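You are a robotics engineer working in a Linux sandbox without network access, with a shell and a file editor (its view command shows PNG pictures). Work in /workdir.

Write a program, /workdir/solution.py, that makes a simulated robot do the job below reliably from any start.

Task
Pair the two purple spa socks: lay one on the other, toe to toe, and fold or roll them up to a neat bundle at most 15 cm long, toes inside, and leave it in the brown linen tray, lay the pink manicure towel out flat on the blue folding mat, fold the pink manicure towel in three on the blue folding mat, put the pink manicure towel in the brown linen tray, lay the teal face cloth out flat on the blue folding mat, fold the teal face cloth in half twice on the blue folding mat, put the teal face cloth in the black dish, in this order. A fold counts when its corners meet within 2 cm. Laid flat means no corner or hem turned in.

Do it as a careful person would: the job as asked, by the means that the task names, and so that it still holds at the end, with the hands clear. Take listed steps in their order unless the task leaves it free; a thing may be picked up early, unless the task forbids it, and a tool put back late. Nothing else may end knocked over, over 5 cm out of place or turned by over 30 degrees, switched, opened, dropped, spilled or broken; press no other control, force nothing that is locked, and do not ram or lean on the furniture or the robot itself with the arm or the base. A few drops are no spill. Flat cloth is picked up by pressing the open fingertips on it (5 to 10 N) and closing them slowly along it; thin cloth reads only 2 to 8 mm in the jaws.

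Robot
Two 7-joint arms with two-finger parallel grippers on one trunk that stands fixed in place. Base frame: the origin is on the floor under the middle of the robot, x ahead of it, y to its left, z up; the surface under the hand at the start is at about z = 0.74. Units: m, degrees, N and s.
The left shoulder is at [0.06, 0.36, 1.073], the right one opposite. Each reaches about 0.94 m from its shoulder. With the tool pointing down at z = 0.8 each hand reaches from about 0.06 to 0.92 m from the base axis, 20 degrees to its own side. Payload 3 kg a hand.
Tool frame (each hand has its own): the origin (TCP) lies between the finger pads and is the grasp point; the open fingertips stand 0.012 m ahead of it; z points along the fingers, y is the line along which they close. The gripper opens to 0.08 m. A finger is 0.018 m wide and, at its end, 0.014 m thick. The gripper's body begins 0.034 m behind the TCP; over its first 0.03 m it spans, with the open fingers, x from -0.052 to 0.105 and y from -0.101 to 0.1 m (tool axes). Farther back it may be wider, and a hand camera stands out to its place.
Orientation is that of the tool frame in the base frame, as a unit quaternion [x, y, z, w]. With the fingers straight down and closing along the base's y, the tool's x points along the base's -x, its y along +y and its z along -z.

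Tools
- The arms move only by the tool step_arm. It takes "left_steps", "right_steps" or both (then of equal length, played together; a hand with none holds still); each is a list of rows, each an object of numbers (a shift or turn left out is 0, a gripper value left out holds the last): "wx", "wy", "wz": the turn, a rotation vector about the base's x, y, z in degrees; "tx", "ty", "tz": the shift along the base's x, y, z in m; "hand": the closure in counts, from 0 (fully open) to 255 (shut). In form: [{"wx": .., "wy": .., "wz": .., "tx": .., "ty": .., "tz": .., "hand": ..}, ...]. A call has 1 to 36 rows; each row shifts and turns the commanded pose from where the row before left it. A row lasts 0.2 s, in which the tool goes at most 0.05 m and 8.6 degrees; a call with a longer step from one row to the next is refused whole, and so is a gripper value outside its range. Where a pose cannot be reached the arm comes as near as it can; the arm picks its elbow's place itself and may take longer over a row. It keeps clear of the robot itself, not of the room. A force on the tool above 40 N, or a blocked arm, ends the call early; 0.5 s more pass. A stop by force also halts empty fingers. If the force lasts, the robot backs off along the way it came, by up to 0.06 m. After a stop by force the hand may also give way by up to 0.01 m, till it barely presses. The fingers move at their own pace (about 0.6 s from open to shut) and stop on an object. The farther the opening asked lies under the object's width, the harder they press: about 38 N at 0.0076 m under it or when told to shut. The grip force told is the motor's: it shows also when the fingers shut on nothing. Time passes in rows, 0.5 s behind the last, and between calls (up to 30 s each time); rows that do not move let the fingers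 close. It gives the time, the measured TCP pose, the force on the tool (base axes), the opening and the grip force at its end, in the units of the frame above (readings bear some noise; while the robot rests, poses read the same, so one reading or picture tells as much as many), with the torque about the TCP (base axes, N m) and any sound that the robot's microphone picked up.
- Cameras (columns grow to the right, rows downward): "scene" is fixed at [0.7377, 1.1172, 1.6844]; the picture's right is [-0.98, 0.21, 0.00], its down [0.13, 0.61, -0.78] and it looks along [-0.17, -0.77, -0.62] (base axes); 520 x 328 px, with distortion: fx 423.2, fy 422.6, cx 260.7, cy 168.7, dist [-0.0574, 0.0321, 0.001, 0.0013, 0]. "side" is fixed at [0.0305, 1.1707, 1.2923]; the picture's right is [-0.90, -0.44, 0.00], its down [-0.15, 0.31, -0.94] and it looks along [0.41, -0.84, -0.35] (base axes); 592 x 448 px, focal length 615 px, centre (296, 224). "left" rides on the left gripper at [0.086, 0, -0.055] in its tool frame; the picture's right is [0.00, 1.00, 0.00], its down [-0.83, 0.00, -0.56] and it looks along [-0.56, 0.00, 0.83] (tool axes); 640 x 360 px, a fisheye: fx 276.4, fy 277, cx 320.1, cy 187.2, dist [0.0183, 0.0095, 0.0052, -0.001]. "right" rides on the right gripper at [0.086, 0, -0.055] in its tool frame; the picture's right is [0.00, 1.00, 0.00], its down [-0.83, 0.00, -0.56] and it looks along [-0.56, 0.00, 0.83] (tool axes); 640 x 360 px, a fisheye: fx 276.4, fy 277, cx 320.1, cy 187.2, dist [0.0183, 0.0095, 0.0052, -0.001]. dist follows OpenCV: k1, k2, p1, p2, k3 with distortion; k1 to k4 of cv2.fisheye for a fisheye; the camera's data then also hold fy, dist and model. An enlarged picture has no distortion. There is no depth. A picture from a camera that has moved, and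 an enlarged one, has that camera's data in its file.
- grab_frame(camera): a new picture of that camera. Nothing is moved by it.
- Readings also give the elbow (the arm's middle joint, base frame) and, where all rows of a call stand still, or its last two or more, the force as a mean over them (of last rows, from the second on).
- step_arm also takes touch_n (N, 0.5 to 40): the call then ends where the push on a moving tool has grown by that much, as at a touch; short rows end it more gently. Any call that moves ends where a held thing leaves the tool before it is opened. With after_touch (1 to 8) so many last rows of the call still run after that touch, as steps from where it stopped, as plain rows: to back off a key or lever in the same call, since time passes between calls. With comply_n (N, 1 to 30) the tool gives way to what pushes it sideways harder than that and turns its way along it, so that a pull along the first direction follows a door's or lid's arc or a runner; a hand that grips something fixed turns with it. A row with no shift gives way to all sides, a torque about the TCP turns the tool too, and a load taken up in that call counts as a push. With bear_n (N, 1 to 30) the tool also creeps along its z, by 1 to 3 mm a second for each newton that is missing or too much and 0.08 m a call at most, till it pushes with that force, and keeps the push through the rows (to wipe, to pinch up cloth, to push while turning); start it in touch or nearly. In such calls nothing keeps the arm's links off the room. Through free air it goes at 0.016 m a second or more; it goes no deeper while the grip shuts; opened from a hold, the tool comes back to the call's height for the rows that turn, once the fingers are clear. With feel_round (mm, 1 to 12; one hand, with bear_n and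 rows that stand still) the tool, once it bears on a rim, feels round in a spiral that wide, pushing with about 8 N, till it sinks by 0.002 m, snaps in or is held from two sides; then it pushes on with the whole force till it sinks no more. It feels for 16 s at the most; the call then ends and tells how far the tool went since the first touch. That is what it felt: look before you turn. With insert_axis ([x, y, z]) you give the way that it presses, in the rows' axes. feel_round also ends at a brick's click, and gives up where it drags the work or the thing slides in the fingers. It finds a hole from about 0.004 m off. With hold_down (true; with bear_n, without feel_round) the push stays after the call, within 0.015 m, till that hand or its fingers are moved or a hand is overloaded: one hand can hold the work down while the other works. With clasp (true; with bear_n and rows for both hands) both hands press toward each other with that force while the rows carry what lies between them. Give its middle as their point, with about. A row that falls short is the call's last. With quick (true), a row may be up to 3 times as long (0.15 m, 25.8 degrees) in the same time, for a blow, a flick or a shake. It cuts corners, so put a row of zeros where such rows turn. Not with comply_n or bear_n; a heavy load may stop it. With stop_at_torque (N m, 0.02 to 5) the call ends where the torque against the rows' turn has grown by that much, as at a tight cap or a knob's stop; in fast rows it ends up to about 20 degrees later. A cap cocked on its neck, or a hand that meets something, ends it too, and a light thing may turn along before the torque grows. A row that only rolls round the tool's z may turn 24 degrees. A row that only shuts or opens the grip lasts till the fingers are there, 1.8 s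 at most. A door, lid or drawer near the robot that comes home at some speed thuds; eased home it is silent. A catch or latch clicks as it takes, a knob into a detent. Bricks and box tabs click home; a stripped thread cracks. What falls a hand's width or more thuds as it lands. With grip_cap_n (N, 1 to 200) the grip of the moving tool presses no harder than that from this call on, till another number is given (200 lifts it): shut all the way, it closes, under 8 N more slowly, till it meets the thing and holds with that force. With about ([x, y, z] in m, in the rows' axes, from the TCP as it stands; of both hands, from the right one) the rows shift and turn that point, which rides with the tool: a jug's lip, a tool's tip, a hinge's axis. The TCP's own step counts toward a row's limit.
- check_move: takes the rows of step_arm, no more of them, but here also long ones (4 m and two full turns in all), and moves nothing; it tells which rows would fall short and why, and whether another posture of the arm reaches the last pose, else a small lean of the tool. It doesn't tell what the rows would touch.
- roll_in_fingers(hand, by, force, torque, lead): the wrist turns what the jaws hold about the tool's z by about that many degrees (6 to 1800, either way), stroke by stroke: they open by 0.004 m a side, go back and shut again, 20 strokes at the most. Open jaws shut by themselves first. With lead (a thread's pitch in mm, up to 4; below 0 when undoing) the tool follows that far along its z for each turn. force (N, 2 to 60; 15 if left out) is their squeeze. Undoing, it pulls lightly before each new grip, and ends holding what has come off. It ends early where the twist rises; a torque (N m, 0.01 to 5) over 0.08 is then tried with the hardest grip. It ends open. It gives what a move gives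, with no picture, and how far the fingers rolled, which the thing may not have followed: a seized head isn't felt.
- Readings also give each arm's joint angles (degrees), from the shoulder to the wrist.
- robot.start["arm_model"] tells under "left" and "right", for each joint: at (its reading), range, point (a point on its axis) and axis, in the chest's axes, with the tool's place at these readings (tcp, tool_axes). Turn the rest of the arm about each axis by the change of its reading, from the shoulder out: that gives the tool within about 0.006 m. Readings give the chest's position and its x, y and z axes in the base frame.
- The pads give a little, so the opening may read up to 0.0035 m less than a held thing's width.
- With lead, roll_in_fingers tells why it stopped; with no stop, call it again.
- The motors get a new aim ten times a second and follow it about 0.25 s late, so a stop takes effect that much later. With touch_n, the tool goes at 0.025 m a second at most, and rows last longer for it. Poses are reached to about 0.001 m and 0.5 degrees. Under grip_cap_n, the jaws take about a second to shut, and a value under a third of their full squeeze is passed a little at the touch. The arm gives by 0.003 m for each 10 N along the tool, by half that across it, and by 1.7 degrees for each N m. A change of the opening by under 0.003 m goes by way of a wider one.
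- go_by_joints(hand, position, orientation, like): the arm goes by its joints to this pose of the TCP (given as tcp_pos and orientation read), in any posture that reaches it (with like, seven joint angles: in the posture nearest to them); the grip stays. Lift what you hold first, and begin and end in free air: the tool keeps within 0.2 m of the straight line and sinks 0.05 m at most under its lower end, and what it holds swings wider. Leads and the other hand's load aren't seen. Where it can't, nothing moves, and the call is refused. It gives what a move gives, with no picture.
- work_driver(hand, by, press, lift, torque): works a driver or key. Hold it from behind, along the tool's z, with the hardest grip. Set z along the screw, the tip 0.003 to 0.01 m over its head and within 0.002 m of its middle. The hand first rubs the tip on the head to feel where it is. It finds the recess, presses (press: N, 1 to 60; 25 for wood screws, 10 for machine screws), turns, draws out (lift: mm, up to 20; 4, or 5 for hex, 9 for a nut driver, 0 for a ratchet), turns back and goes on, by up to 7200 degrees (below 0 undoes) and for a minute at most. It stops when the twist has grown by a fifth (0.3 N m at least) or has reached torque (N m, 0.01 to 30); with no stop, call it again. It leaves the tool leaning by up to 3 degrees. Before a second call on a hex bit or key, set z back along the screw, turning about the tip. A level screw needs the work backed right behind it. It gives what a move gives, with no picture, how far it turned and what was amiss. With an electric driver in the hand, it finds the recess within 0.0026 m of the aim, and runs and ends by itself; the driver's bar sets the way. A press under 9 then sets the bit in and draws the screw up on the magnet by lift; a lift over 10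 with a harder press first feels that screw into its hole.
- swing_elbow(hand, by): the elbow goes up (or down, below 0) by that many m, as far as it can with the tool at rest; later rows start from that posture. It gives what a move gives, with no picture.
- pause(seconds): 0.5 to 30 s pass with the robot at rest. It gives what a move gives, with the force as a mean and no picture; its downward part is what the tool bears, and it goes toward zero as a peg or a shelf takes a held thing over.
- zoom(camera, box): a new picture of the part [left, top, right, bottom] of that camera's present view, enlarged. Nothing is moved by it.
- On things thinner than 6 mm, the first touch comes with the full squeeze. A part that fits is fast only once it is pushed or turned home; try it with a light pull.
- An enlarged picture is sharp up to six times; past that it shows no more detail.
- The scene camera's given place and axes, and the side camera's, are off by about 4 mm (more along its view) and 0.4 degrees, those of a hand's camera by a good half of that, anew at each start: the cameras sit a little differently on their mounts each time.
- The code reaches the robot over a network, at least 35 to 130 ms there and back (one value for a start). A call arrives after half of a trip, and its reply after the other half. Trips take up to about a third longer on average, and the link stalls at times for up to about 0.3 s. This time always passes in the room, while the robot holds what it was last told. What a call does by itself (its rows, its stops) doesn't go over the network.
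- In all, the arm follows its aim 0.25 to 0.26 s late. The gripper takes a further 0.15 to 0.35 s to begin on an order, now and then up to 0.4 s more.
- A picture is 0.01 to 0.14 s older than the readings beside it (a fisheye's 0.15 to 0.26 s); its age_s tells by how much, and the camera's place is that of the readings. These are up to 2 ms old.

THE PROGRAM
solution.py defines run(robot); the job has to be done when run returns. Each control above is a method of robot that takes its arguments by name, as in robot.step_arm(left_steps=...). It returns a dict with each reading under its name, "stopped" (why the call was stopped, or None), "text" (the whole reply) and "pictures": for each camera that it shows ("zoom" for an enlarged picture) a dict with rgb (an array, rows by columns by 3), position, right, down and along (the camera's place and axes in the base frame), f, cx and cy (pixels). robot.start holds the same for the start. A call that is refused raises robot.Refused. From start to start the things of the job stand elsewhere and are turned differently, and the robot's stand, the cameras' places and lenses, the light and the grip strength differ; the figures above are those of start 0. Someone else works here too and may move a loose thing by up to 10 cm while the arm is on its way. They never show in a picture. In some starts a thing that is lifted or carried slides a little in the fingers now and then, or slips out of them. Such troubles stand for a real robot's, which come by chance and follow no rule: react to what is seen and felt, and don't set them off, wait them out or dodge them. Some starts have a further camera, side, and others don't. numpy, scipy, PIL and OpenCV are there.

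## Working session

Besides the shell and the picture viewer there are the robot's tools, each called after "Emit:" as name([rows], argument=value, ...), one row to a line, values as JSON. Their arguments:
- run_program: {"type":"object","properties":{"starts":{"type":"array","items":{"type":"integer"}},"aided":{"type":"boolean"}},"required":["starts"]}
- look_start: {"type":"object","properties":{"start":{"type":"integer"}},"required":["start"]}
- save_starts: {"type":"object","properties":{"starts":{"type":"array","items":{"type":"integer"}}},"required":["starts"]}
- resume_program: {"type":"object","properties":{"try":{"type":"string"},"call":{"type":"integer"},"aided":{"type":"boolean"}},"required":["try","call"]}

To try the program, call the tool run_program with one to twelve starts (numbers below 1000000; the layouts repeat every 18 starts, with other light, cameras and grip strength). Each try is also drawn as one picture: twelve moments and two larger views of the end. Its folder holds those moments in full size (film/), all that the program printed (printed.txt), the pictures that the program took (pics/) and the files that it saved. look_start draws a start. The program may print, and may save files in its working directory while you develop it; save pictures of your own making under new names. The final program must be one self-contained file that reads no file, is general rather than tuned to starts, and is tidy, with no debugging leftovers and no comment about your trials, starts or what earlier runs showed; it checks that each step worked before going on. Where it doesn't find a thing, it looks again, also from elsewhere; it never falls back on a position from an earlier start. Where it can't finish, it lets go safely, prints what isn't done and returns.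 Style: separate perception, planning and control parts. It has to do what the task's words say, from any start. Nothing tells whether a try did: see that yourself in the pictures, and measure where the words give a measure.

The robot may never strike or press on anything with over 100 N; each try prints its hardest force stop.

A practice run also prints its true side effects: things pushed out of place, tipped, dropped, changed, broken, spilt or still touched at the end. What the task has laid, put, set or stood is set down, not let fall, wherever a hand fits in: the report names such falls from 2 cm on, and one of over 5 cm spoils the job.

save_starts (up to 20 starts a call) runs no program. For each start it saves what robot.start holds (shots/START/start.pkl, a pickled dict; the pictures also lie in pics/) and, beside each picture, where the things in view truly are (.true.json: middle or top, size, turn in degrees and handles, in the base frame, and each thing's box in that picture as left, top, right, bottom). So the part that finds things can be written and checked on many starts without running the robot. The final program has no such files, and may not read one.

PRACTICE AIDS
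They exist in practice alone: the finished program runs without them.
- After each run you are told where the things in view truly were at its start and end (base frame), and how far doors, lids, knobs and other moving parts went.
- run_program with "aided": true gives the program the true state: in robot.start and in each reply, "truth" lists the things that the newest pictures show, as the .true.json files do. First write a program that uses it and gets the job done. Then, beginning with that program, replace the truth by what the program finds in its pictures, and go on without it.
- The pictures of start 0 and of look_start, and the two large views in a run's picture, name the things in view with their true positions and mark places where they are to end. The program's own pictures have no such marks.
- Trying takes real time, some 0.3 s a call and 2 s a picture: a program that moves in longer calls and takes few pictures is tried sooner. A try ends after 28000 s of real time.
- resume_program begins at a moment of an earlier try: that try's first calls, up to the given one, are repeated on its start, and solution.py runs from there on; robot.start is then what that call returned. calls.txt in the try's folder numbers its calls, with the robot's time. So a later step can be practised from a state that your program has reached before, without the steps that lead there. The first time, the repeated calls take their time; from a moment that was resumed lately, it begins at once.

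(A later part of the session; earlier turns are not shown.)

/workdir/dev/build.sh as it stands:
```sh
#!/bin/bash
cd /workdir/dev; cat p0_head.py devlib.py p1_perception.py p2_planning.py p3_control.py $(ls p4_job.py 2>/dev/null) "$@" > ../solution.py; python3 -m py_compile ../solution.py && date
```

```bash
cd /workdir && cat dev/p2_planning.py dev/p3_control.py
```

```text
# ======================================================================== planning

ROW_TIME = 0.2
LONGEST_STRETCH = 0.695
TRAVEL_Z = 0.87             # the hands pass over everything on the table at this height
LAYER = 0.0035              # one thickness of cloth
YAW_MIDDLE = {"left": -75.0, "right": 75.0}     # the middle of each wrist's range


@dataclass(frozen=True, eq=False)
class Pose:
    """A hand's place. Yaw is where its back faces (the camera is on the opposite side) and
    the jaws close across that; pitch swings the fingers that way and roll to the left of it."""
    position: np.ndarray
    yaw: float = 0.0
    pitch: float = 0.0
    roll: float = 0.0

    @property
    def rotation(self):
        return (Rotation.from_euler("ZYX", [self.yaw, -self.pitch, self.roll], degrees=True)
                * Rotation.from_quat([0, 1, 0, 0]))

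    @staticmethod
    def of(position, rotation, hand):
        yaw, pitch, roll = (rotation * Rotation.from_quat([0, 1, 0, 0])).as_euler("ZYX", degrees=True)
        return Pose(position, wrap(yaw, YAW_MIDDLE[hand]), -pitch, roll)

    def raised(self, by):
        return replace(self, position=self.position + [0, 0, by])

    def at_height(self, z):
        return replace(self, position=at(self.position, z))

    def moved_to(self, xy, z=None):
        return replace(self, position=at(xy, self.position[2] if z is None else z))

    def as_vector(self):
        return np.r_[self.position, self.yaw, self.pitch, self.roll]

    def towards(self, other, share):
        v = self.as_vector() + share * (other.as_vector() - self.as_vector())
        return Pose(v[:3], *v[3:])


def interpolate(paths, step, turn=8.2):
    """Cut the hands' paths into equally many rows that keep to the step limits."""
    count = max(len(path) for path in paths.values())
    ways = {hand: np.array([p.as_vector() for p in path + path[-1:] * (count - len(path))])
            for hand, path in paths.items()}
    effort = np.full(count - 1, 1e-6)
    for way in ways.values():
        legs = np.diff(way, axis=0)
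        effort = np.maximum.reduce([effort, np.linalg.norm(legs[:, :3], axis=1) / step,
                                    np.linalg.norm(legs[:, 3:], axis=1) / turn])
    run = np.r_[0, np.cumsum(effort)]
    marks = np.linspace(0, run[-1], int(np.ceil(run[-1])) + 1)[1:]
    return {hand: [Pose(v[:3], *v[3:]) for v in np.array([np.interp(marks, run, column) for column in way.T]).T]
            for hand, way in ways.items()}


def rest_pose(hand):
    return Pose(np.array([0.40, 0.46 * SIDE[hand], 1.08]), -30 * SIDE[hand])


def stretch(hand, pose):
    """How far the wrist has to be from the shoulder for this pose."""
    along = pose.rotation.apply([0, 0, 1])
    flange = pose.position - 0.207 * along - SHOULDER[hand]
    axial = flange @ along
    return float(np.hypot(axial, np.linalg.norm(flange - axial * along) - 0.088))


def within_reach(hand, pose, most_roll=14.0):
    """The pose, with the fingers leaning away from the shoulder as far as it takes to reach it."""
    away = direction(heading(pose.position - SHOULDER[hand]) - pose.yaw)
    most_roll = max(most_roll, abs(pose.roll)) if pose.position[2] < TRAVEL_Z else 30.0
    for lean in range(0, 36, 2):
        leaning = replace(pose, pitch=pose.pitch + lean * away[0],
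                          roll=float(np.clip(pose.roll + lean * away[1], -most_roll, most_roll)))
        if stretch(hand, leaning) <= LONGEST_STRETCH:
            break
    return leaning


def view_poses(hand, target, height, baseline=0.10):
    """Two poses side by side from which a hand's camera looks down on a place past its fingers."""
    for back in np.arange(0, 0.5, 0.02):
        tilted = Pose(np.zeros(3), 0.0, np.degrees(np.arctan2(back, height)) - 22)
        camera = at(target - np.array([back, 0]), TABLE_Z + height) - tilted.rotation.apply(CAMERA_IN_TOOL)
        poses = [replace(tilted, position=camera + [0, y * SIDE[hand], 0]) for y in (baseline, 0)]
        if all(stretch(hand, pose) <= LONGEST_STRETCH for pose in poses):
            break
    return poses


def nearer_hand(xy):
    return "left" if xy[1] > 0 else "right"


def yaw_for_closing(hand, closing, near=None):
    """The yaw nearest the wrist's middle, or a given yaw, at which the jaws close along a direction."""
    return wrap(heading(closing) + 90, 0.5 * YAW_MIDDLE[hand] if near is None else near, 180)


@dataclass(frozen=True)
class Grip:
    """Where to pinch. The inner finger stays at point while the outer one, which starts an opening
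    away in the direction outward, gathers the cloth against it. Scoop leans the outer finger lower."""
    point: np.ndarray
    outward: np.ndarray
    height: float
    opening: float
    scoop: float = 0.0

    def pose(self, hand, yaw, pitch=0.0):
        roll = -self.scoop * np.sign(perp(direction(yaw)) @ self.outward)
        place = at(self.point + self.outward * self.opening / 2, self.height + FINGERTIP + 0.006)
        return within_reach(hand, Pose(place, yaw, pitch, roll), 4.0)


def corner_grip(cloth, corner, outward, opening):
    """The grip nearest a corner that has cloth all the way from the inner finger to the outer one."""
    steps = np.arange(-0.09, 0.091, 0.002)
    offsets = np.array(np.meshgrid(steps, steps)).reshape(2, -1).T
    middles = corner.on_map + offsets[np.argsort(np.linalg.norm(offsets, axis=1))]
    spots = [outward * a + perp(outward) * b
             for a in (-opening / 2 - 0.009, 0, opening / 2 - 0.008) for b in (-0.009, 0.009)]
    middle = middles[np.argmax(sum(cloth.shape.grid.sample(cloth.shape.mask, middles + spot) for spot in spots))]
    heights = [cloth.height_near(middle + outward * a * (opening / 2 + 0.007)) for a in (-1, 0, 1)]
    point = cloth.true_place(middle, np.median(heights)) - outward * opening / 2
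    return Grip(point, outward, max(np.median(heights), MAT_Z + LAYER), opening)


def trail(end, way, hang, surface, drag=0.02):
    """Places of a hand that lays a hanging cloth down so that it trails behind, moving that way."""
    return [at(end - way * (hang + drag + 0.02), surface + hang + 0.04),
            at(end - way * (hang + drag - 0.035), surface + hang - 0.03),
            at(end - way * (0.02 + drag), surface + 0.04),
            at(end, surface + FINGERTIP + 0.009)]


def fold_arc(start, end):
    """Poses that carry an edge up and over, low enough not to drag the part that stays."""
    width = dist(start.position, end.position)
    return [start.towards(end, share).raised(rise * width)
            for share, rise in ((0.06, 0.09), (0.25, 0.23), (0.5, 0.33), (0.75, 0.25), (0.94, 0.09), (1.0, 0.0))]


def outward_lean(yaw, span):
    """How far two hands that stand back to back must lean apart to keep the arms clear."""
    return max(22 * min(1.0, abs(yaw + 90) / 60), float(np.interp(span, [0.03, 0.08, 0.14], [35, 20, 0])))


def hand_pair(middle, span, yaw, lean):
    """Both hands back to back; yaw is the heading from the left hand to the right one."""
    half = at(direction(yaw), 0) * span / 2
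    return {"left": within_reach("left", Pose(middle - half, yaw, lean)),
            "right": within_reach("right", Pose(middle + half, yaw + 180, lean))}


def pair_options(first, second):
    """The ways to share two grips between the hands, as grips and poses, the easier way first."""
    options = []
    for left, right in ((first, second), (second, first)):
        yaw = wrap(heading(right.point - left.point), -90)
        if abs(yaw + 90) < 128:
            lean = outward_lean(yaw, dist(left.point, right.point))
            poses = {"left": left.pose("left", yaw, lean), "right": right.pose("right", yaw + 180, lean)}
            effort = max(abs(stretch(hand, Pose(p.position, p.yaw, lean)) - 0.45) for hand, p in poses.items())
            options.append((effort + abs(yaw + 90) / 300, {"left": left, "right": right}, poses))
    return [option[1:] for option in sorted(options, key=lambda option: option[0])]


def by_hand(stages):
    """A list of poses for both hands as a path for each."""
    return {hand: [stage[hand] for stage in stages] for hand in stages[0]}


@dataclass(frozen=True)
class Linen:
    name: str
    colour: str
    length: float
    width: float

    @property
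    def diagonal(self):
        return float(np.hypot(self.length, self.width))


TOWEL = Linen("pink manicure towel", "pink", 0.38, 0.25)
FACE_CLOTH = Linen("teal face cloth", "teal", 0.25, 0.25)


def rate_hems(corners, linen):
    """Pairs of corners with the chance that they lie on one hem, the best first."""
    rated = []
    for i, a in enumerate(corners):
        for b in corners[:i]:
            span = b.point - a.point
            length = np.linalg.norm(span)
            if not 0.13 < length < linen.length + 0.02:
                continue
            aim_a, aim_b = (np.exp(-(min(abs(turn_between(edge, towards)) for edge in corner.edges) / 16) ** 2)
                            for corner, towards in ((a, span), (b, -span)))
            both = a.likeness * b.likeness * (0.4 + 0.3 * aim_a + 0.3 * aim_b)
            one = max(a.likeness * aim_a, b.likeness * aim_b) * min(1.0, length / linen.width) ** 2
            rated.append((both + 0.22 * one, a, b))
    return sorted(rated, key=lambda hem: -hem[0])


# ======================================================================== control

MOST_ROWS = 36


class Arms:
    """Moves the two hands through poses and works their grippers."""

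    def __init__(self, robot):
        self.robot = robot
        self.state = dict(robot.start)
        self.lenses = {hand: robot.start.get("pictures", {}).get(hand) or self.wide_picture(hand) for hand in HANDS}
        _D["arms"] = self  # DEV

    def position(self, hand):
        return np.array(self.state[hand + "_tcp_pos"], float)

    def rotation(self, hand):
        return Rotation.from_quat(self.state[hand + "_orientation"])

    def opening(self, hand):
        return self.state[hand + "_opening"]

    def push(self, hand):
        return self.state[hand + "_wrist_force"][2]

    def holds(self, hand):
        return 0.0009 < self.opening(hand) < 0.05

    def pose(self, hand):
        """The pose that the arm is told to hold: where it is, less what it gives under a push."""
        give = 0.0003 * self.push(hand) if self.push(hand) > 2.5 else 0.0
        return Pose.of(self.position(hand) - [0, 0, give], self.rotation(hand), hand)

    def _step(self, rows, **options):
        reply = self.robot.step_arm(**{hand + "_steps": r for hand, r in rows.items()}, **options)
        self.state.update(reply)
        if reply["stopped"]: note("stopped:", reply["stopped"][:130])  # DEV
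        return not reply["stopped"]

    def _from_here(self, paths):
        return {hand: [self.pose(hand)] + (path if isinstance(path, list) else [path]) for hand, path in paths.items()}

    def can_follow(self, paths):
        """Whether the arms would get through these poses."""
        paths = self._from_here(paths)
        rows = {hand + "_steps": rows_along([paths[hand][0]] + track, 180)
                for hand, track in interpolate(paths, 0.12, 30).items()}
        try:
            reply = self.robot.check_move(**rows)
        except self.robot.Refused as e:
            note("check refused", e)  # DEV
            return False
        note("check", reply["text"][:200])  # DEV
        return not any("would fall short" in key for key in reply)

    def move(self, paths, speed=0.24, opening=None, settle=0, **options):
        """Take each hand through its poses, in step with the other; True if all arrive."""
        paths = self._from_here(paths)
        rows = {hand: rows_along([paths[hand][0]] + track) + [{}] * settle
                for hand, track in interpolate(paths, speed * ROW_TIME).items()}
        for hand, width in (opening or {}).items():
            rows[hand][0]["hand"] = closure(width)
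        for first in range(0, len(next(iter(rows.values()))), MOST_ROWS):
            if not self._step({hand: r[first:first + MOST_ROWS] for hand, r in rows.items()}, **options):
                return False

        def arrived():
            return all(dist(self.position(hand), path[-1].position) < 0.008 for hand, path in paths.items())

        if not arrived():
            self._step({hand: [{}] * 2 for hand in paths})
            note("lag", {h: (self.position(h) - p[-1].position).round(3) for h, p in paths.items()}, {h: (p[-1].as_vector().round(2), round(stretch(h, p[-1]), 3)) for h, p in paths.items()})  # DEV
        return arrived()

    def route(self, poses):
        """Paths over the things on the table to these poses; a hand with none goes to rest."""
        paths = {}
        for hand in HANDS:
            here, there = self.pose(hand), poses.get(hand) or rest_pose(hand)
            paths[hand] = [within_reach(hand, pose.at_height(max(pose.position[2], TRAVEL_Z))) for pose in (here, there)]
            paths[hand].append(there)
        return paths

    def travel(self, poses, opening=None, settle=0):
        return self.move(self.route(poses), opening=opening, settle=settle)

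    def lift(self, hands, by, **options):
        return self.move({hand: self.pose(hand).raised(by) for hand in hands}, **options)

    def work_jaws(self, openings, shifts, rows, **options):
        """Open or close the jaws evenly while the hands shift."""
        steps = {}
        for hand, opening in openings.items():
            shift = dict(zip(("tx", "ty", "tz"), map(float, np.asarray(shifts[hand]) / rows)))
            steps[hand] = [dict(shift, hand=closure(o)) for o in np.linspace(self.opening(hand), opening, rows + 1)[1:]]
        return self._step(steps, **options)

    def press(self, hands, force):
        """Creep down till the fingertips bear on what lies under them."""
        for rows in (6, 5, 5, 5):
            self._step({hand: [{}] * rows for hand in hands}, bear_n=force)
            note("press", {h: (round(float(self.position(h)[2]), 4), self.state[h + "_wrist_force"]) for h in hands})  # DEV
            if all(self.push(hand) > 0.6 * force for hand in hands):
                return True
        return False

    def pinch(self, grips, force=7.0):
        """Press the open fingertips on the cloth and sweep the outer ones up to the inner ones."""
        self.press(grips, force)
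        rows = int(max(grip.opening for grip in grips.values()) / 0.008)
        for _ in range(3):
            shifts = {hand: at(-grip.outward * max(self.opening(hand) - 0.004, 0.002) / 2, 0) for hand, grip in grips.items()}
            if self.work_jaws(dict.fromkeys(grips, 0.0), shifts, rows, bear_n=force):
                break
            rows = 2
        if any(self.state[hand + "_grip_force"] < 15 for hand in grips):
            self._step({hand: [{}] * 2 for hand in grips})
        note("pinch", {h: (round(float(self.position(h)[2]), 4), self.opening(h), self.state[h + "_grip_force"], self.push(h)) for h in grips})  # DEV
        return all(self.holds(hand) for hand in grips)

    def pull_taut(self, widest):
        """Draw the two hands apart till the cloth between them is taut; True if it came taut."""
        apart = unit(self.position("left") - self.position("right"))
        count = int(np.clip((widest - self.span()) / 0.006, 1, MOST_ROWS - 1))
        rows = {hand: [dict(zip(("tx", "ty", "tz"), map(float, apart * step * SIDE[hand])))
                       for step in [0.003] * count + [-0.004]] for hand in HANDS}
        return not self._step(rows, touch_n=3.0, after_touch=1)

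    def span(self):
        return dist(self.position("left"), self.position("right"))

    def wide_picture(self, camera):
        return self.robot.grab_frame(camera=camera)["pictures"][camera]

    def close_picture(self, hand, points):
        """An enlarged picture from a hand's camera that takes in these points."""
        position, rotation = self.position(hand), self.rotation(hand)
        axes = rotation.apply(CAMERA_AXES_IN_TOOL)
        lens = dict(self.lenses[hand], position=position + rotation.apply(CAMERA_IN_TOOL),
                    right=axes[0], down=axes[1], along=axes[2])
        u, v = project(lens, points)
        rows, cols = lens["rgb"].shape[:2]
        box = [int(np.clip(u.min(), 0, cols - 40)), int(np.clip(v.min(), 0, rows - 40)),
               int(np.clip(u.max(), 40, cols)), int(np.clip(v.max(), 40, rows))]
        return self.robot.zoom(camera=hand, box=box)["pictures"]["zoom"]

    def look(self, colour, middle, half, stereo=True, z=MAT_Z + 0.004):
        """Look down on a part of the table, from two places if heights are wanted."""
        hand = nearer_hand(middle + [0, 0.08 if colour != "teal" else 0])
        grid = Grid(middle, np.array(half), 0.001)
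        border = grid.points(z)[::20, ::20].reshape(-1, 3)
        poses = view_poses(hand, middle, float(np.clip(max(half[0] / 0.46, half[1] / 0.7), 0.28, 0.5)))
        pictures = []
        for pose in poses if stereo else poses[1:]:
            self.travel({hand: pose}, opening={hand: FULL_OPENING}, settle=3)
            pictures.insert(0, self.close_picture(hand, border))
        dump(colour, (pictures, middle, half, z))  # DEV
        return see_cloths(pictures, grid, z, colour)


def closure(opening):
    return int(round(255 * np.clip(1 - opening / FULL_OPENING, 0, 1)))


def rows_along(poses, most_turn=8.55):
    """The shifts and turns that lead from each pose to the next."""
    rows = []
    for before, after in zip(poses, poses[1:]):
        step = np.r_[after.position - before.position, (after.rotation * before.rotation.inv()).as_rotvec(degrees=True)]
        step[3:] *= min(1.0, most_turn / (np.linalg.norm(step[3:]) + 1e-9))
        rows.append(dict(zip(("tx", "ty", "tz", "wx", "wy", "wz"), map(float, step))))
    return rows
```

```bash
cd /workdir && cat dev/e8.py dev/r8.py; cat dev/devlib.py; cat build.sh
```

```text
X,Y=np.array([1.,0]),np.array([0.,1])
def take(arms,grips,poses,tag=None,force=7.0):
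    hands=list(poses); op={h:g.opening for h,g in grips.items()}
    r=arms.route({h:p.raised(0.06) for h,p in poses.items()})
    if tag:
        if not arms.move(r,opening=op,settle=2): return False
        dump('hover_'+tag,arms.wide_picture(hands[0]))
        if not arms.move(poses): return False
    elif not arms.move({h:r[h]+[poses.get(h,r[h][-1])] for h in HANDS},opening=op): return False
    if arms.pinch(grips,force): return True
    let_go(arms,hands); return False
def let_go(arms,hands,w=0.04):
    arms.work_jaws(dict.fromkeys(hands,w),dict.fromkeys(hands,[0,0,0.004]),2); arms.lift(hands,0.06)
def smooth_off(arms,hands,way,w,press=True):
    if press: arms._step({h:[{}]*3 for h in hands},bear_n=3.0); note('smooth',{h:(arms.position(h)[2],arms.state[h+'_wrist_force']) for h in hands})
    arms.work_jaws(dict.fromkeys(hands,w),dict.fromkeys(hands,at(way*(w/2-0.003),0)),4)
    arms.move({h:arms.pose(h).moved_to(arms.position(h)[:2],arms.position(h)[2]+0.06) for h in hands})
def flip_off(arms,hands,way,w,style):
    if style=='plain': arms.work_jaws(dict.fromkeys(hands,w),dict.fromkeys(hands,[0,0,0.003]),3); arms.lift(hands,0.06)
    else:
        arms.work_jaws(dict.fromkeys(hands,0.05),dict.fromkeys(hands,at(way*0.015,0.003)),3)
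        arms.move({h:[arms.pose(h).moved_to(arms.position(h)[:2]+way*d,arms.position(h)[2]+z) for d,z in ((0.008,0.012),(0.045,0.018),(0.05,0.07))] for h in hands},speed=0.1)
# ---------------- socks
def shift_end(arms,tip,out,other,tip2,out2,V,w):
    hand='left'; s0=w-0.005
    g=Grip(tip-out*s0,out,TABLE_Z+0.003,w,3); yaw=yaw_for_closing(hand,out); P=g.pose(hand,yaw)
    if not take(arms,{hand:g},{hand:P},'sock'): return False
    S=arms.pose(hand); E=Pose(at(tip2-out2*s0,TABLE_Z+FINGERTIP+0.011),yaw+turn_between(out,out2)); L=dist(g.point,other); h=V['h']
    r=(L-h+0.015)/L
    def way(P,k,z,s): return S.towards(E,s).moved_to(other+(P.position[:2]-other)*k,TABLE_Z+FINGERTIP+z)
    arms.move({hand:[way(S,r,h,0.3),way(E,r+0.03,h,0.7),way(E,0.93,0.04,1),E]},speed=0.16)
    smooth_off(arms,[hand],out2,w+0.005); return True
def fold1(arms,hand,g,target,out2,top,style,tag='fold'):
    yaw=yaw_for_closing(hand,g.outward); P=g.pose(hand,yaw)
    if not take(arms,{hand:g},{hand:P},tag): return False
    now=arms.pose(hand)
    E=Pose(at(target,top+FINGERTIP+0.004),yaw+turn_between(g.outward,-out2),0,0)
    arms.move({hand:fold_arc(now,E)},speed=0.14); note('folded',arms.opening(hand),arms.push(hand))
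    flip_off(arms,[hand],out2,0.05,style); return True
def socks(arms,mat,tray,V):
    here=mat+[0.04,0.41]
    L=arms.look('purple',here,(0.22,0.2),False,0.742); B,A=sorted([fit_sock(c.shape) for c in L],key=lambda s:s.heel[1])
    shift_end(arms,A.cuff,A.leg,A.toe,B.cuff+unit(B.cuff-B.toe)*V['over'],B.leg,V,0.045)
    c=arms.look('purple',here,(0.22,0.2),False,0.742)[0]; keep('step1',c.rgb)
    rest=c.shape.mask&~cv2.dilate(B.shape.mask,disc(4)); r=blobs(rest,c.shape.grid,0.0005)[0]
    pts=r.grid.to_world(np.argwhere(r.mask)[:,::-1]); far=pts[np.argmax(np.linalg.norm(pts-B.cuff,axis=1))]
    d=np.linalg.norm(pts-far,axis=1); foot=unit(pts[(d>0.05)&(d<0.07)].mean(0)-pts[(d>0.11)&(d<0.13)].mean(0)); m=pts[(d>0.05)&(d<0.07)].mean(0); toe=m+foot*((pts-m)@foot).max()
    note('toe',toe,foot,A.toe,A.foot)
    shift_end(arms,toe,foot,B.cuff,B.toe,B.foot,V,0.052)
    c=arms.look('purple',B.shape.centre,(0.22,0.14),True,0.744)[0]; keep('pair',draw_cloth(c,[],[B.toe,B.cuff])); note('pair',c.shape.area,B.shape.area)
    p=B; w=0.06
    g=Grip(p.toe-p.foot*(w-0.003),p.foot,TABLE_Z+0.006,w,3)
    if not fold1(arms,'left',g,p.heel+p.leg*(dist(g.point,p.heel)-0.005),p.leg,TABLE_Z+0.01,'plain'): return
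    c=arms.look('purple',p.heel+p.leg*0.08,(0.16,0.14),True)[0]; keep('half',draw_cloth(c))
    run=(c.shape.outline-p.heel)@p.leg; lo,hi=run.min(),run.max(); note('half',lo,hi)
    w=V['cw']; g=Grip(p.heel+p.leg*(hi-w+0.005),p.leg,TABLE_Z+0.01,w,3)
    tg=p.heel+p.leg*(lo+0.012+w-0.005)
    if not fold1(arms,'left',g,tg,-p.leg,max(c.height_near(tg),TABLE_Z+0.012)+0.008,V['style']): return
    c=arms.look('purple',p.heel+p.leg*0.06,(0.14,0.14),True,0.755)[0]; keep('bundle',draw_cloth(c)); note('bundle',c.shape.length,c.shape.width,np.nanpercentile(c.heights,[10,50,95]))
    spy('scene',at(c.shape.centre,0.76),0.1,'bundle_s')
# ---------------- linen
def unfurl(arms,linen,cloth,corner,mat):
    hand='left' if corner.point[1]>mat[1]-0.06 or (corner.point[0]<0.6 and corner.point[1]>-0.2) else 'right'; sg=SIDE[hand]
    g=corner_grip(cloth,corner,-corner.inward,0.05); way=-sg*Y
    turn=turn_between(g.outward,way)+np.random.uniform(-30,30)
    yaw=yaw_for_closing(hand,g.outward,YAW_MIDDLE[hand]*0.8-turn/2); P=g.pose(hand,yaw)
    if not take(arms,{hand:g},{hand:P}): return False
    hang=linen.diagonal-0.05
    path=[within_reach(hand,Pose(p,yaw+turn)) for p in trail(mat+way*min(hang/2-0.02,0.16),way,hang,MAT_Z,0.03)]
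    arms.move({hand:[within_reach(hand,P.at_height(1.02)),path[0]]},settle=1)
    arms.move({hand:path[1:]},speed=0.2); note('unfurled',arms.opening(hand),yaw,turn)
    smooth_off(arms,[hand],direction(heading(g.outward)+turn),0.055,False); return True
def take_two(arms,G,tag=None,onward=None):
    for grips,poses in pair_options(*G):
        r=arms.route({h:p.raised(0.06) for h,p in poses.items()})
        if arms.can_follow({h:r[h]+[poses[h]]+(onward(h,grips[h],poses[h]) if onward else []) for h in HANDS}): break
    else: note('no option'); return None
    return (grips,poses) if take(arms,grips,poses,tag) else None
def spread(arms,linen,cloth,a,b,mat,V):
    u=unit(b.point-a.point); out=-perp(u)*np.sign(perp(u)@(cloth.shape.middle-a.point)); w=V['w']
    got=take_two(arms,[corner_grip(cloth,c,out,w) for c in (a,b)])
    if not got: return False
    grips,poses=got
    yaw0=poses['left'].yaw; span=arms.span(); lean=outward_lean(yaw0,span); cur=(poses['left'].position+poses['right'].position)[:2]/2
    side=np.sign(perp(direction(yaw0))@out)
    mid=at(cur+(mat-cur)*0.6,0.94)
    up=[{h:within_reach(h,arms.pose(h).raised(0.08)) for h in HANDS},hand_pair(mid,span-0.004,yaw0+np.clip(-90-yaw0,-30,30),lean)]
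    ok=arms.move(by_hand(up))
    taut=arms.pull_taut(linen.length-0.005); span=arms.span(); note('taut',ok,taut,span,[(arms.opening(h),arms.state[h+'_wrist_force']) for h in HANDS])
    short=linen.length>linen.width and span<linen.width
    size=linen.length if short else linen.width; hang=size-w+0.008
    if linen.length==linen.width: yaws=sorted((-180,-90,0),key=lambda y:abs(y-yaw0)-50*(y==-90))
    elif short: yaws=sorted((-180,0),key=lambda y:abs(y-yaw0))+[-90]
    else: yaws=[-90]
    y1=wrap(heading(arms.position('right')-arms.position('left')),-90); m0=(arms.position('left')+arms.position('right'))/2
    for yaw in yaws:
        way=perp(direction(yaw))*side; T=trail(mat+way*(hang-size/2),way,hang,MAT_Z,0.03)
        stages=[hand_pair(p,span-0.003,yaw,max(lean,outward_lean(yaw,span))) for p in T]
        swing=[hand_pair(m0+(T[0]-m0)*s,span-0.006,y1+(yaw-y1)*s,max(lean,outward_lean(y1+(yaw-y1)*s,span))) for s in (0.2,0.4,0.6,0.8)]
        if arms.can_follow(by_hand(swing+stages)): break
    note('lay',yaw0,yaw,way,hang)
    arms.move(by_hand(swing+stages[:1]),settle=1)
    arms.move(by_hand(stages[1:]),speed=0.16); note('laid',[(arms.opening(h),arms.state[h+'_wrist_force']) for h in HANDS])
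    smooth_off(arms,HANDS,way,w+0.005,V['press']); return True
def watch(arms,colour,c,half):
    for _ in range(3):
        L=arms.look(colour,c,half)
        if L and L[0].whole: return L[0]
        if L: c=L[0].shape.centre; note('cut off',c)
        half=(min(half[0]+0.03,0.23),half[1]+0.03)
    return L[0] if L else None
def flatten(arms,linen,mat,V,rounds=6):
    c=V['c'][linen.colour]; half=(0.16,0.18); heap=True
    for it in range(rounds+1):
        cl=watch(arms,linen.colour,c,half)
        C=find_corners(cl); o=fit_outline(cl.shape); top=np.nanpercentile(cl.heights,[50,95,99.5])
        note('shape',o.sides,'stray %.4f area %.4f'%(o.stray,cl.shape.area),top)
        heap=cl.shape.centre[0]>mat[0]+0.17
        along=abs(cl.shape.axis[1])>0.95 or linen.length==linen.width
        if o.stray<0.010 and cl.shape.area>0.93*linen.length*linen.width and along and top[2]<0.768: keep('flat',draw_cloth(cl,C)); return cl,o
        if it==rounds: keep('end',draw_cloth(cl,C)); return None,None
        H=[] if heap else sorted(rate_hems(C,linen),key=lambda h:-h[0]*np.random.uniform(0.8,1.2))
        if H and H[0][0]>0.2:
            keep('two%d'%(100*H[0][0]),draw_cloth(cl,C,[H[0][1].on_map,H[0][2].on_map])); ok=spread(arms,linen,cl,H[0][1],H[0][2],mat,V)
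        else:
            k=max(C,key=lambda t:t.likeness+0.2*(t.angle<110)+0.2*np.random.rand()-4*max(0,t.point[0]-0.74))
            keep('one',draw_cloth(cl,C,[k.on_map])); ok=unfurl(arms,linen,cl,k,mat)
        if ok or not heap: c,half=mat,(0.2,0.27)
def fold_side(arms,cloth,o,way,reach,layers,V,two,w):
    a,b,c,d=o.facing(way); s0=w-0.005; u=unit(b-a)
    inn=unit(d-a+c-b); top=MAT_Z+layers*LAYER
    ends=[(a+u*0.016,d),(b-u*0.016,c)] if two else [((a+b)/2,(c+d)/2)]
    G=[Grip(p+inn*s0,-inn,top,w,3) for p,_ in ends]
    def target(g):
        p,q=min(ends,key=lambda e:dist(e[0],g.point)); t=p+inn*(reach((q-p)@inn)-s0)
        return at(t,max(cloth.height_near(t),top)+layers*LAYER+FINGERTIP+0.004)
    def onward(h,g,P): return [within_reach(h,q) for q in fold_arc(P,Pose(target(g),P.yaw,outward_lean(P.yaw if h=='left' else P.yaw-180,dist(a,b)-0.03) if two else 0))]
    if two:
        got=take_two(arms,G,'fold',onward)
        if not got: return False
        grips,poses=got
    else:
        h=nearer_hand((a+b+c+d)/4); grips={h:G[0]}; poses={h:G[0].pose(h,yaw_for_closing(h,inn))}
        if not take(arms,grips,poses,'fold'): return False
    arms.move({h:onward(h,grips[h],arms.pose(h)) for h in grips},speed=0.12); note('folded',[(arms.opening(h),arms.state[h+'_wrist_force']) for h in grips])
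    spy('scene',arms.position(list(grips)[0]),0.2,'foldend')
    flip_off(arms,list(grips),inn,w,V['style']); return True
def seen(arms,linen,c,half,tag):
    cl=watch(arms,linen.colour,c,half); o=fit_outline(cl.shape); keep(tag,draw_cloth(cl)); note(tag,o.corners.ravel(),o.sides,o.stray,np.nanpercentile(cl.heights,[5,50,95,99.5])); return cl,o
def fold_linen(arms,linen,mat,cl,o,V):
    w=V['fw']; note('flat',o.corners.ravel())
    if linen is TOWEL: steps=[(Y,lambda L:L*2/3-0.01,1,V['two'],w),(-Y,lambda L:L-0.003,1,V['two'],w)]
    else: steps=[(Y,lambda L:L,1,V['two'],w),(-X,lambda L:L,2,False,w+0.01)]
    for way,reach,layers,two,w in steps:
        for _ in range(3):
            ok=fold_side(arms,cl,o,way,reach,layers,V,two,w)
            cl,o=seen(arms,linen,o.middle,(0.16,0.22 if linen is TOWEL else 0.16),'fold' if ok else 'missed')
            if ok: break
    return cl,o
def stow(arms,linen,cl,o,goal,gyaw,V):
    way=Y if linen is TOWEL else X; hand='right'
    a,b,c,d=o.facing(way); inn=unit(d-a+c-b); size=(d-a+c-b)@inn/2; w=V['cw']; s0=w-0.012
    g=Grip((a+b)/2+inn*s0,-inn,MAT_Z+0.02,w,V['scoop']); 
    way2=direction(wrap(gyaw,90,90)); turn=turn_between(-inn,way2)
    yaw=yaw_for_closing(hand,inn,30-turn/2); P=g.pose(hand,yaw)
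    if not take(arms,{hand:g},{hand:P},'carry'): return
    S=arms.pose(hand); hang=size-s0
    T=[within_reach(hand,Pose(p,yaw+turn)) for p in trail(goal+way2*(hang-size/2),way2,hang,0.744+0.008,0.0)]
    z=0.775+hang+0.055
    arms.move({hand:[S.moved_to(S.position[:2]+inn*hang*0.6,z),within_reach(hand,T[0].at_height(z))]},speed=0.15,settle=2)
    spy('scene',arms.position(hand)-[0,0,0.04],0.16,'carried'); dump('over',arms.wide_picture(hand)); note('carried',arms.opening(hand))
    arms.move({hand:T},speed=0.08); note('down',arms.push(hand))
    smooth_off(arms,[hand],way2,0.055,False)
    seen(arms,linen,goal,(0.17,0.17),'stowed')
def setup(robot):
    arms=Arms(robot); import json
    T=json.load(open('/workdir/shots/%d/pics/000_scene.true.json'%(startno()%18)))['things']
    f=lambda n:np.array([t.get('top',t.get('centre')) for t in T if n in t['name']][0][:2])
    yaw=lambda n:[t['yaw'] for t in T if n in t['name']][0]
    return arms,f('mat'),f('tray'),f('dish'),{'c':{'pink':f('pink'),'teal':f('teal')},'dishyaw':yaw('dish'),'trayyaw':yaw('tray')}
def run(robot):
    arms,mat,tray,dish,V=setup(robot); s=startno()
    try:
        if s<4:
            V.update(h=(0.15,0.21)[s%2],over=(0,0.015)[s//2],cw=(0.05,0.06)[s//2],style=('plain','sweep')[s%2]); note(V)
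            socks(arms,mat,tray,V)
        else:
            k=(s-4)//2; linen=(TOWEL,FACE_CLOTH)[s%2]
            V.update(w=(0.05,0.06,0.06,0.05)[k],press=k%2==0,fw=(0.05,0.06,0.05,0.06)[k],style=('plain','plain','sweep','sweep')[k],two=k!=1,cw=(0.06,0.075)[k%2],scoop=(6,3)[k//2]); note(V)
            cl,o=flatten(arms,linen,mat,V,6)
            if cl is None: return
            cl,o=fold_linen(arms,linen,mat,cl,o,V)
            stow(arms,linen,cl,o,*((tray+[0,0.06],V['trayyaw']) if linen is TOWEL else (dish,V['dishyaw'])),V)
    except Exception: note(traceback.format_exc())
import os, time, pickle, traceback
_D={'n':0,'arms':None,'t0':time.time()}
def note(*a):
    ar=_D['arms']
    with open('log.txt','a') as f:
        print('[%.0f|%.0fs]'%(ar.state['clock'] if ar else 0,time.time()-_D['t0']),*a,file=f)
def keep(tag,rgb):
    _D['n']+=1; cv2.imwrite('m%03d_%s.png'%(_D['n'],tag),np.ascontiguousarray(rgb[...,::-1])); note('pic',_D['n'],tag)
def dump(tag,obj):
    _D['d']=_D.get('d',0)+1
    pickle.dump(obj,open('d%03d_%s.pkl'%(_D['d'],tag),'wb'))
def startno():
    import re
    return int(re.findall(r'start(\d+)',os.getcwd())[-1])
def spy(cam,P,rad,tag=None):
    ar=_D['arms']; P=np.array(P,float)
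    if cam in HANDS:
        pts=P+rad*np.vstack([np.eye(3),-np.eye(3)]); keep(tag or cam,ar.close_picture(cam,pts)['rgb']); return
    if cam not in _D: _D[cam]=ar.wide_picture(cam)
    c=_D[cam]; u,v=project(c,P); a=c['f']*rad/dist(P,c['position']); H,W=c['rgb'].shape[:2]
    try: keep(tag or cam,ar.robot.zoom(camera=cam,box=[int(max(0,u-a)),int(max(0,v-a)),int(min(W,u+a)),int(min(H,v+a))])['pictures']['zoom']['rgb'])
    except Exception as e: note('spy failed',e)
def truth(name):
    return [t for t in (_D['arms'].state.get('truth') or []) if name in t['name']]
np.set_printoptions(precision=4,suppress=True,linewidth=200)
def heat(h,lo,hi):
    im=cv2.applyColorMap(np.uint8(np.clip((np.nan_to_num(h,nan=lo)-lo)/(hi-lo),0,1)*255),cv2.COLORMAP_TURBO)[...,::-1].copy(); im[np.isnan(h)]=0; return im
def draw_cloth(cloth,corners=(),marks=()):
    im=cloth.rgb.copy(); g=cloth.shape.grid
    for c in corners:
        p=tuple(int(v) for v in g.to_cell(c.point)); cv2.circle(im,p,3,(255,255,0),1)
        cv2.putText(im,'%d/%d/%d'%(100*c.likeness,c.angle,1000*(c.height-MAT_Z)),(p[0]-25,p[1]-6),0,0.42,(255,255,255),1)
    for m in marks: cv2.circle(im,tuple(int(v) for v in g.to_cell(m[:2])),7,(0,255,0),2)
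    h=cv2.resize(heat(cloth.heights,0.74,0.78),None,fx=1/3,fy=1/3,interpolation=cv2.INTER_AREA); im[:h.shape[0],:h.shape[1]][h.any(2)]=h[h.any(2)]
    return im
def ticket():
    import fcntl
    with open('/workdir/dev/ticket','r+') as f:
        fcntl.flock(f,fcntl.LOCK_EX); n=int(f.read() or 0); f.seek(0); f.write(str(n+1)); return ncat: build.sh: No such file or directory
```

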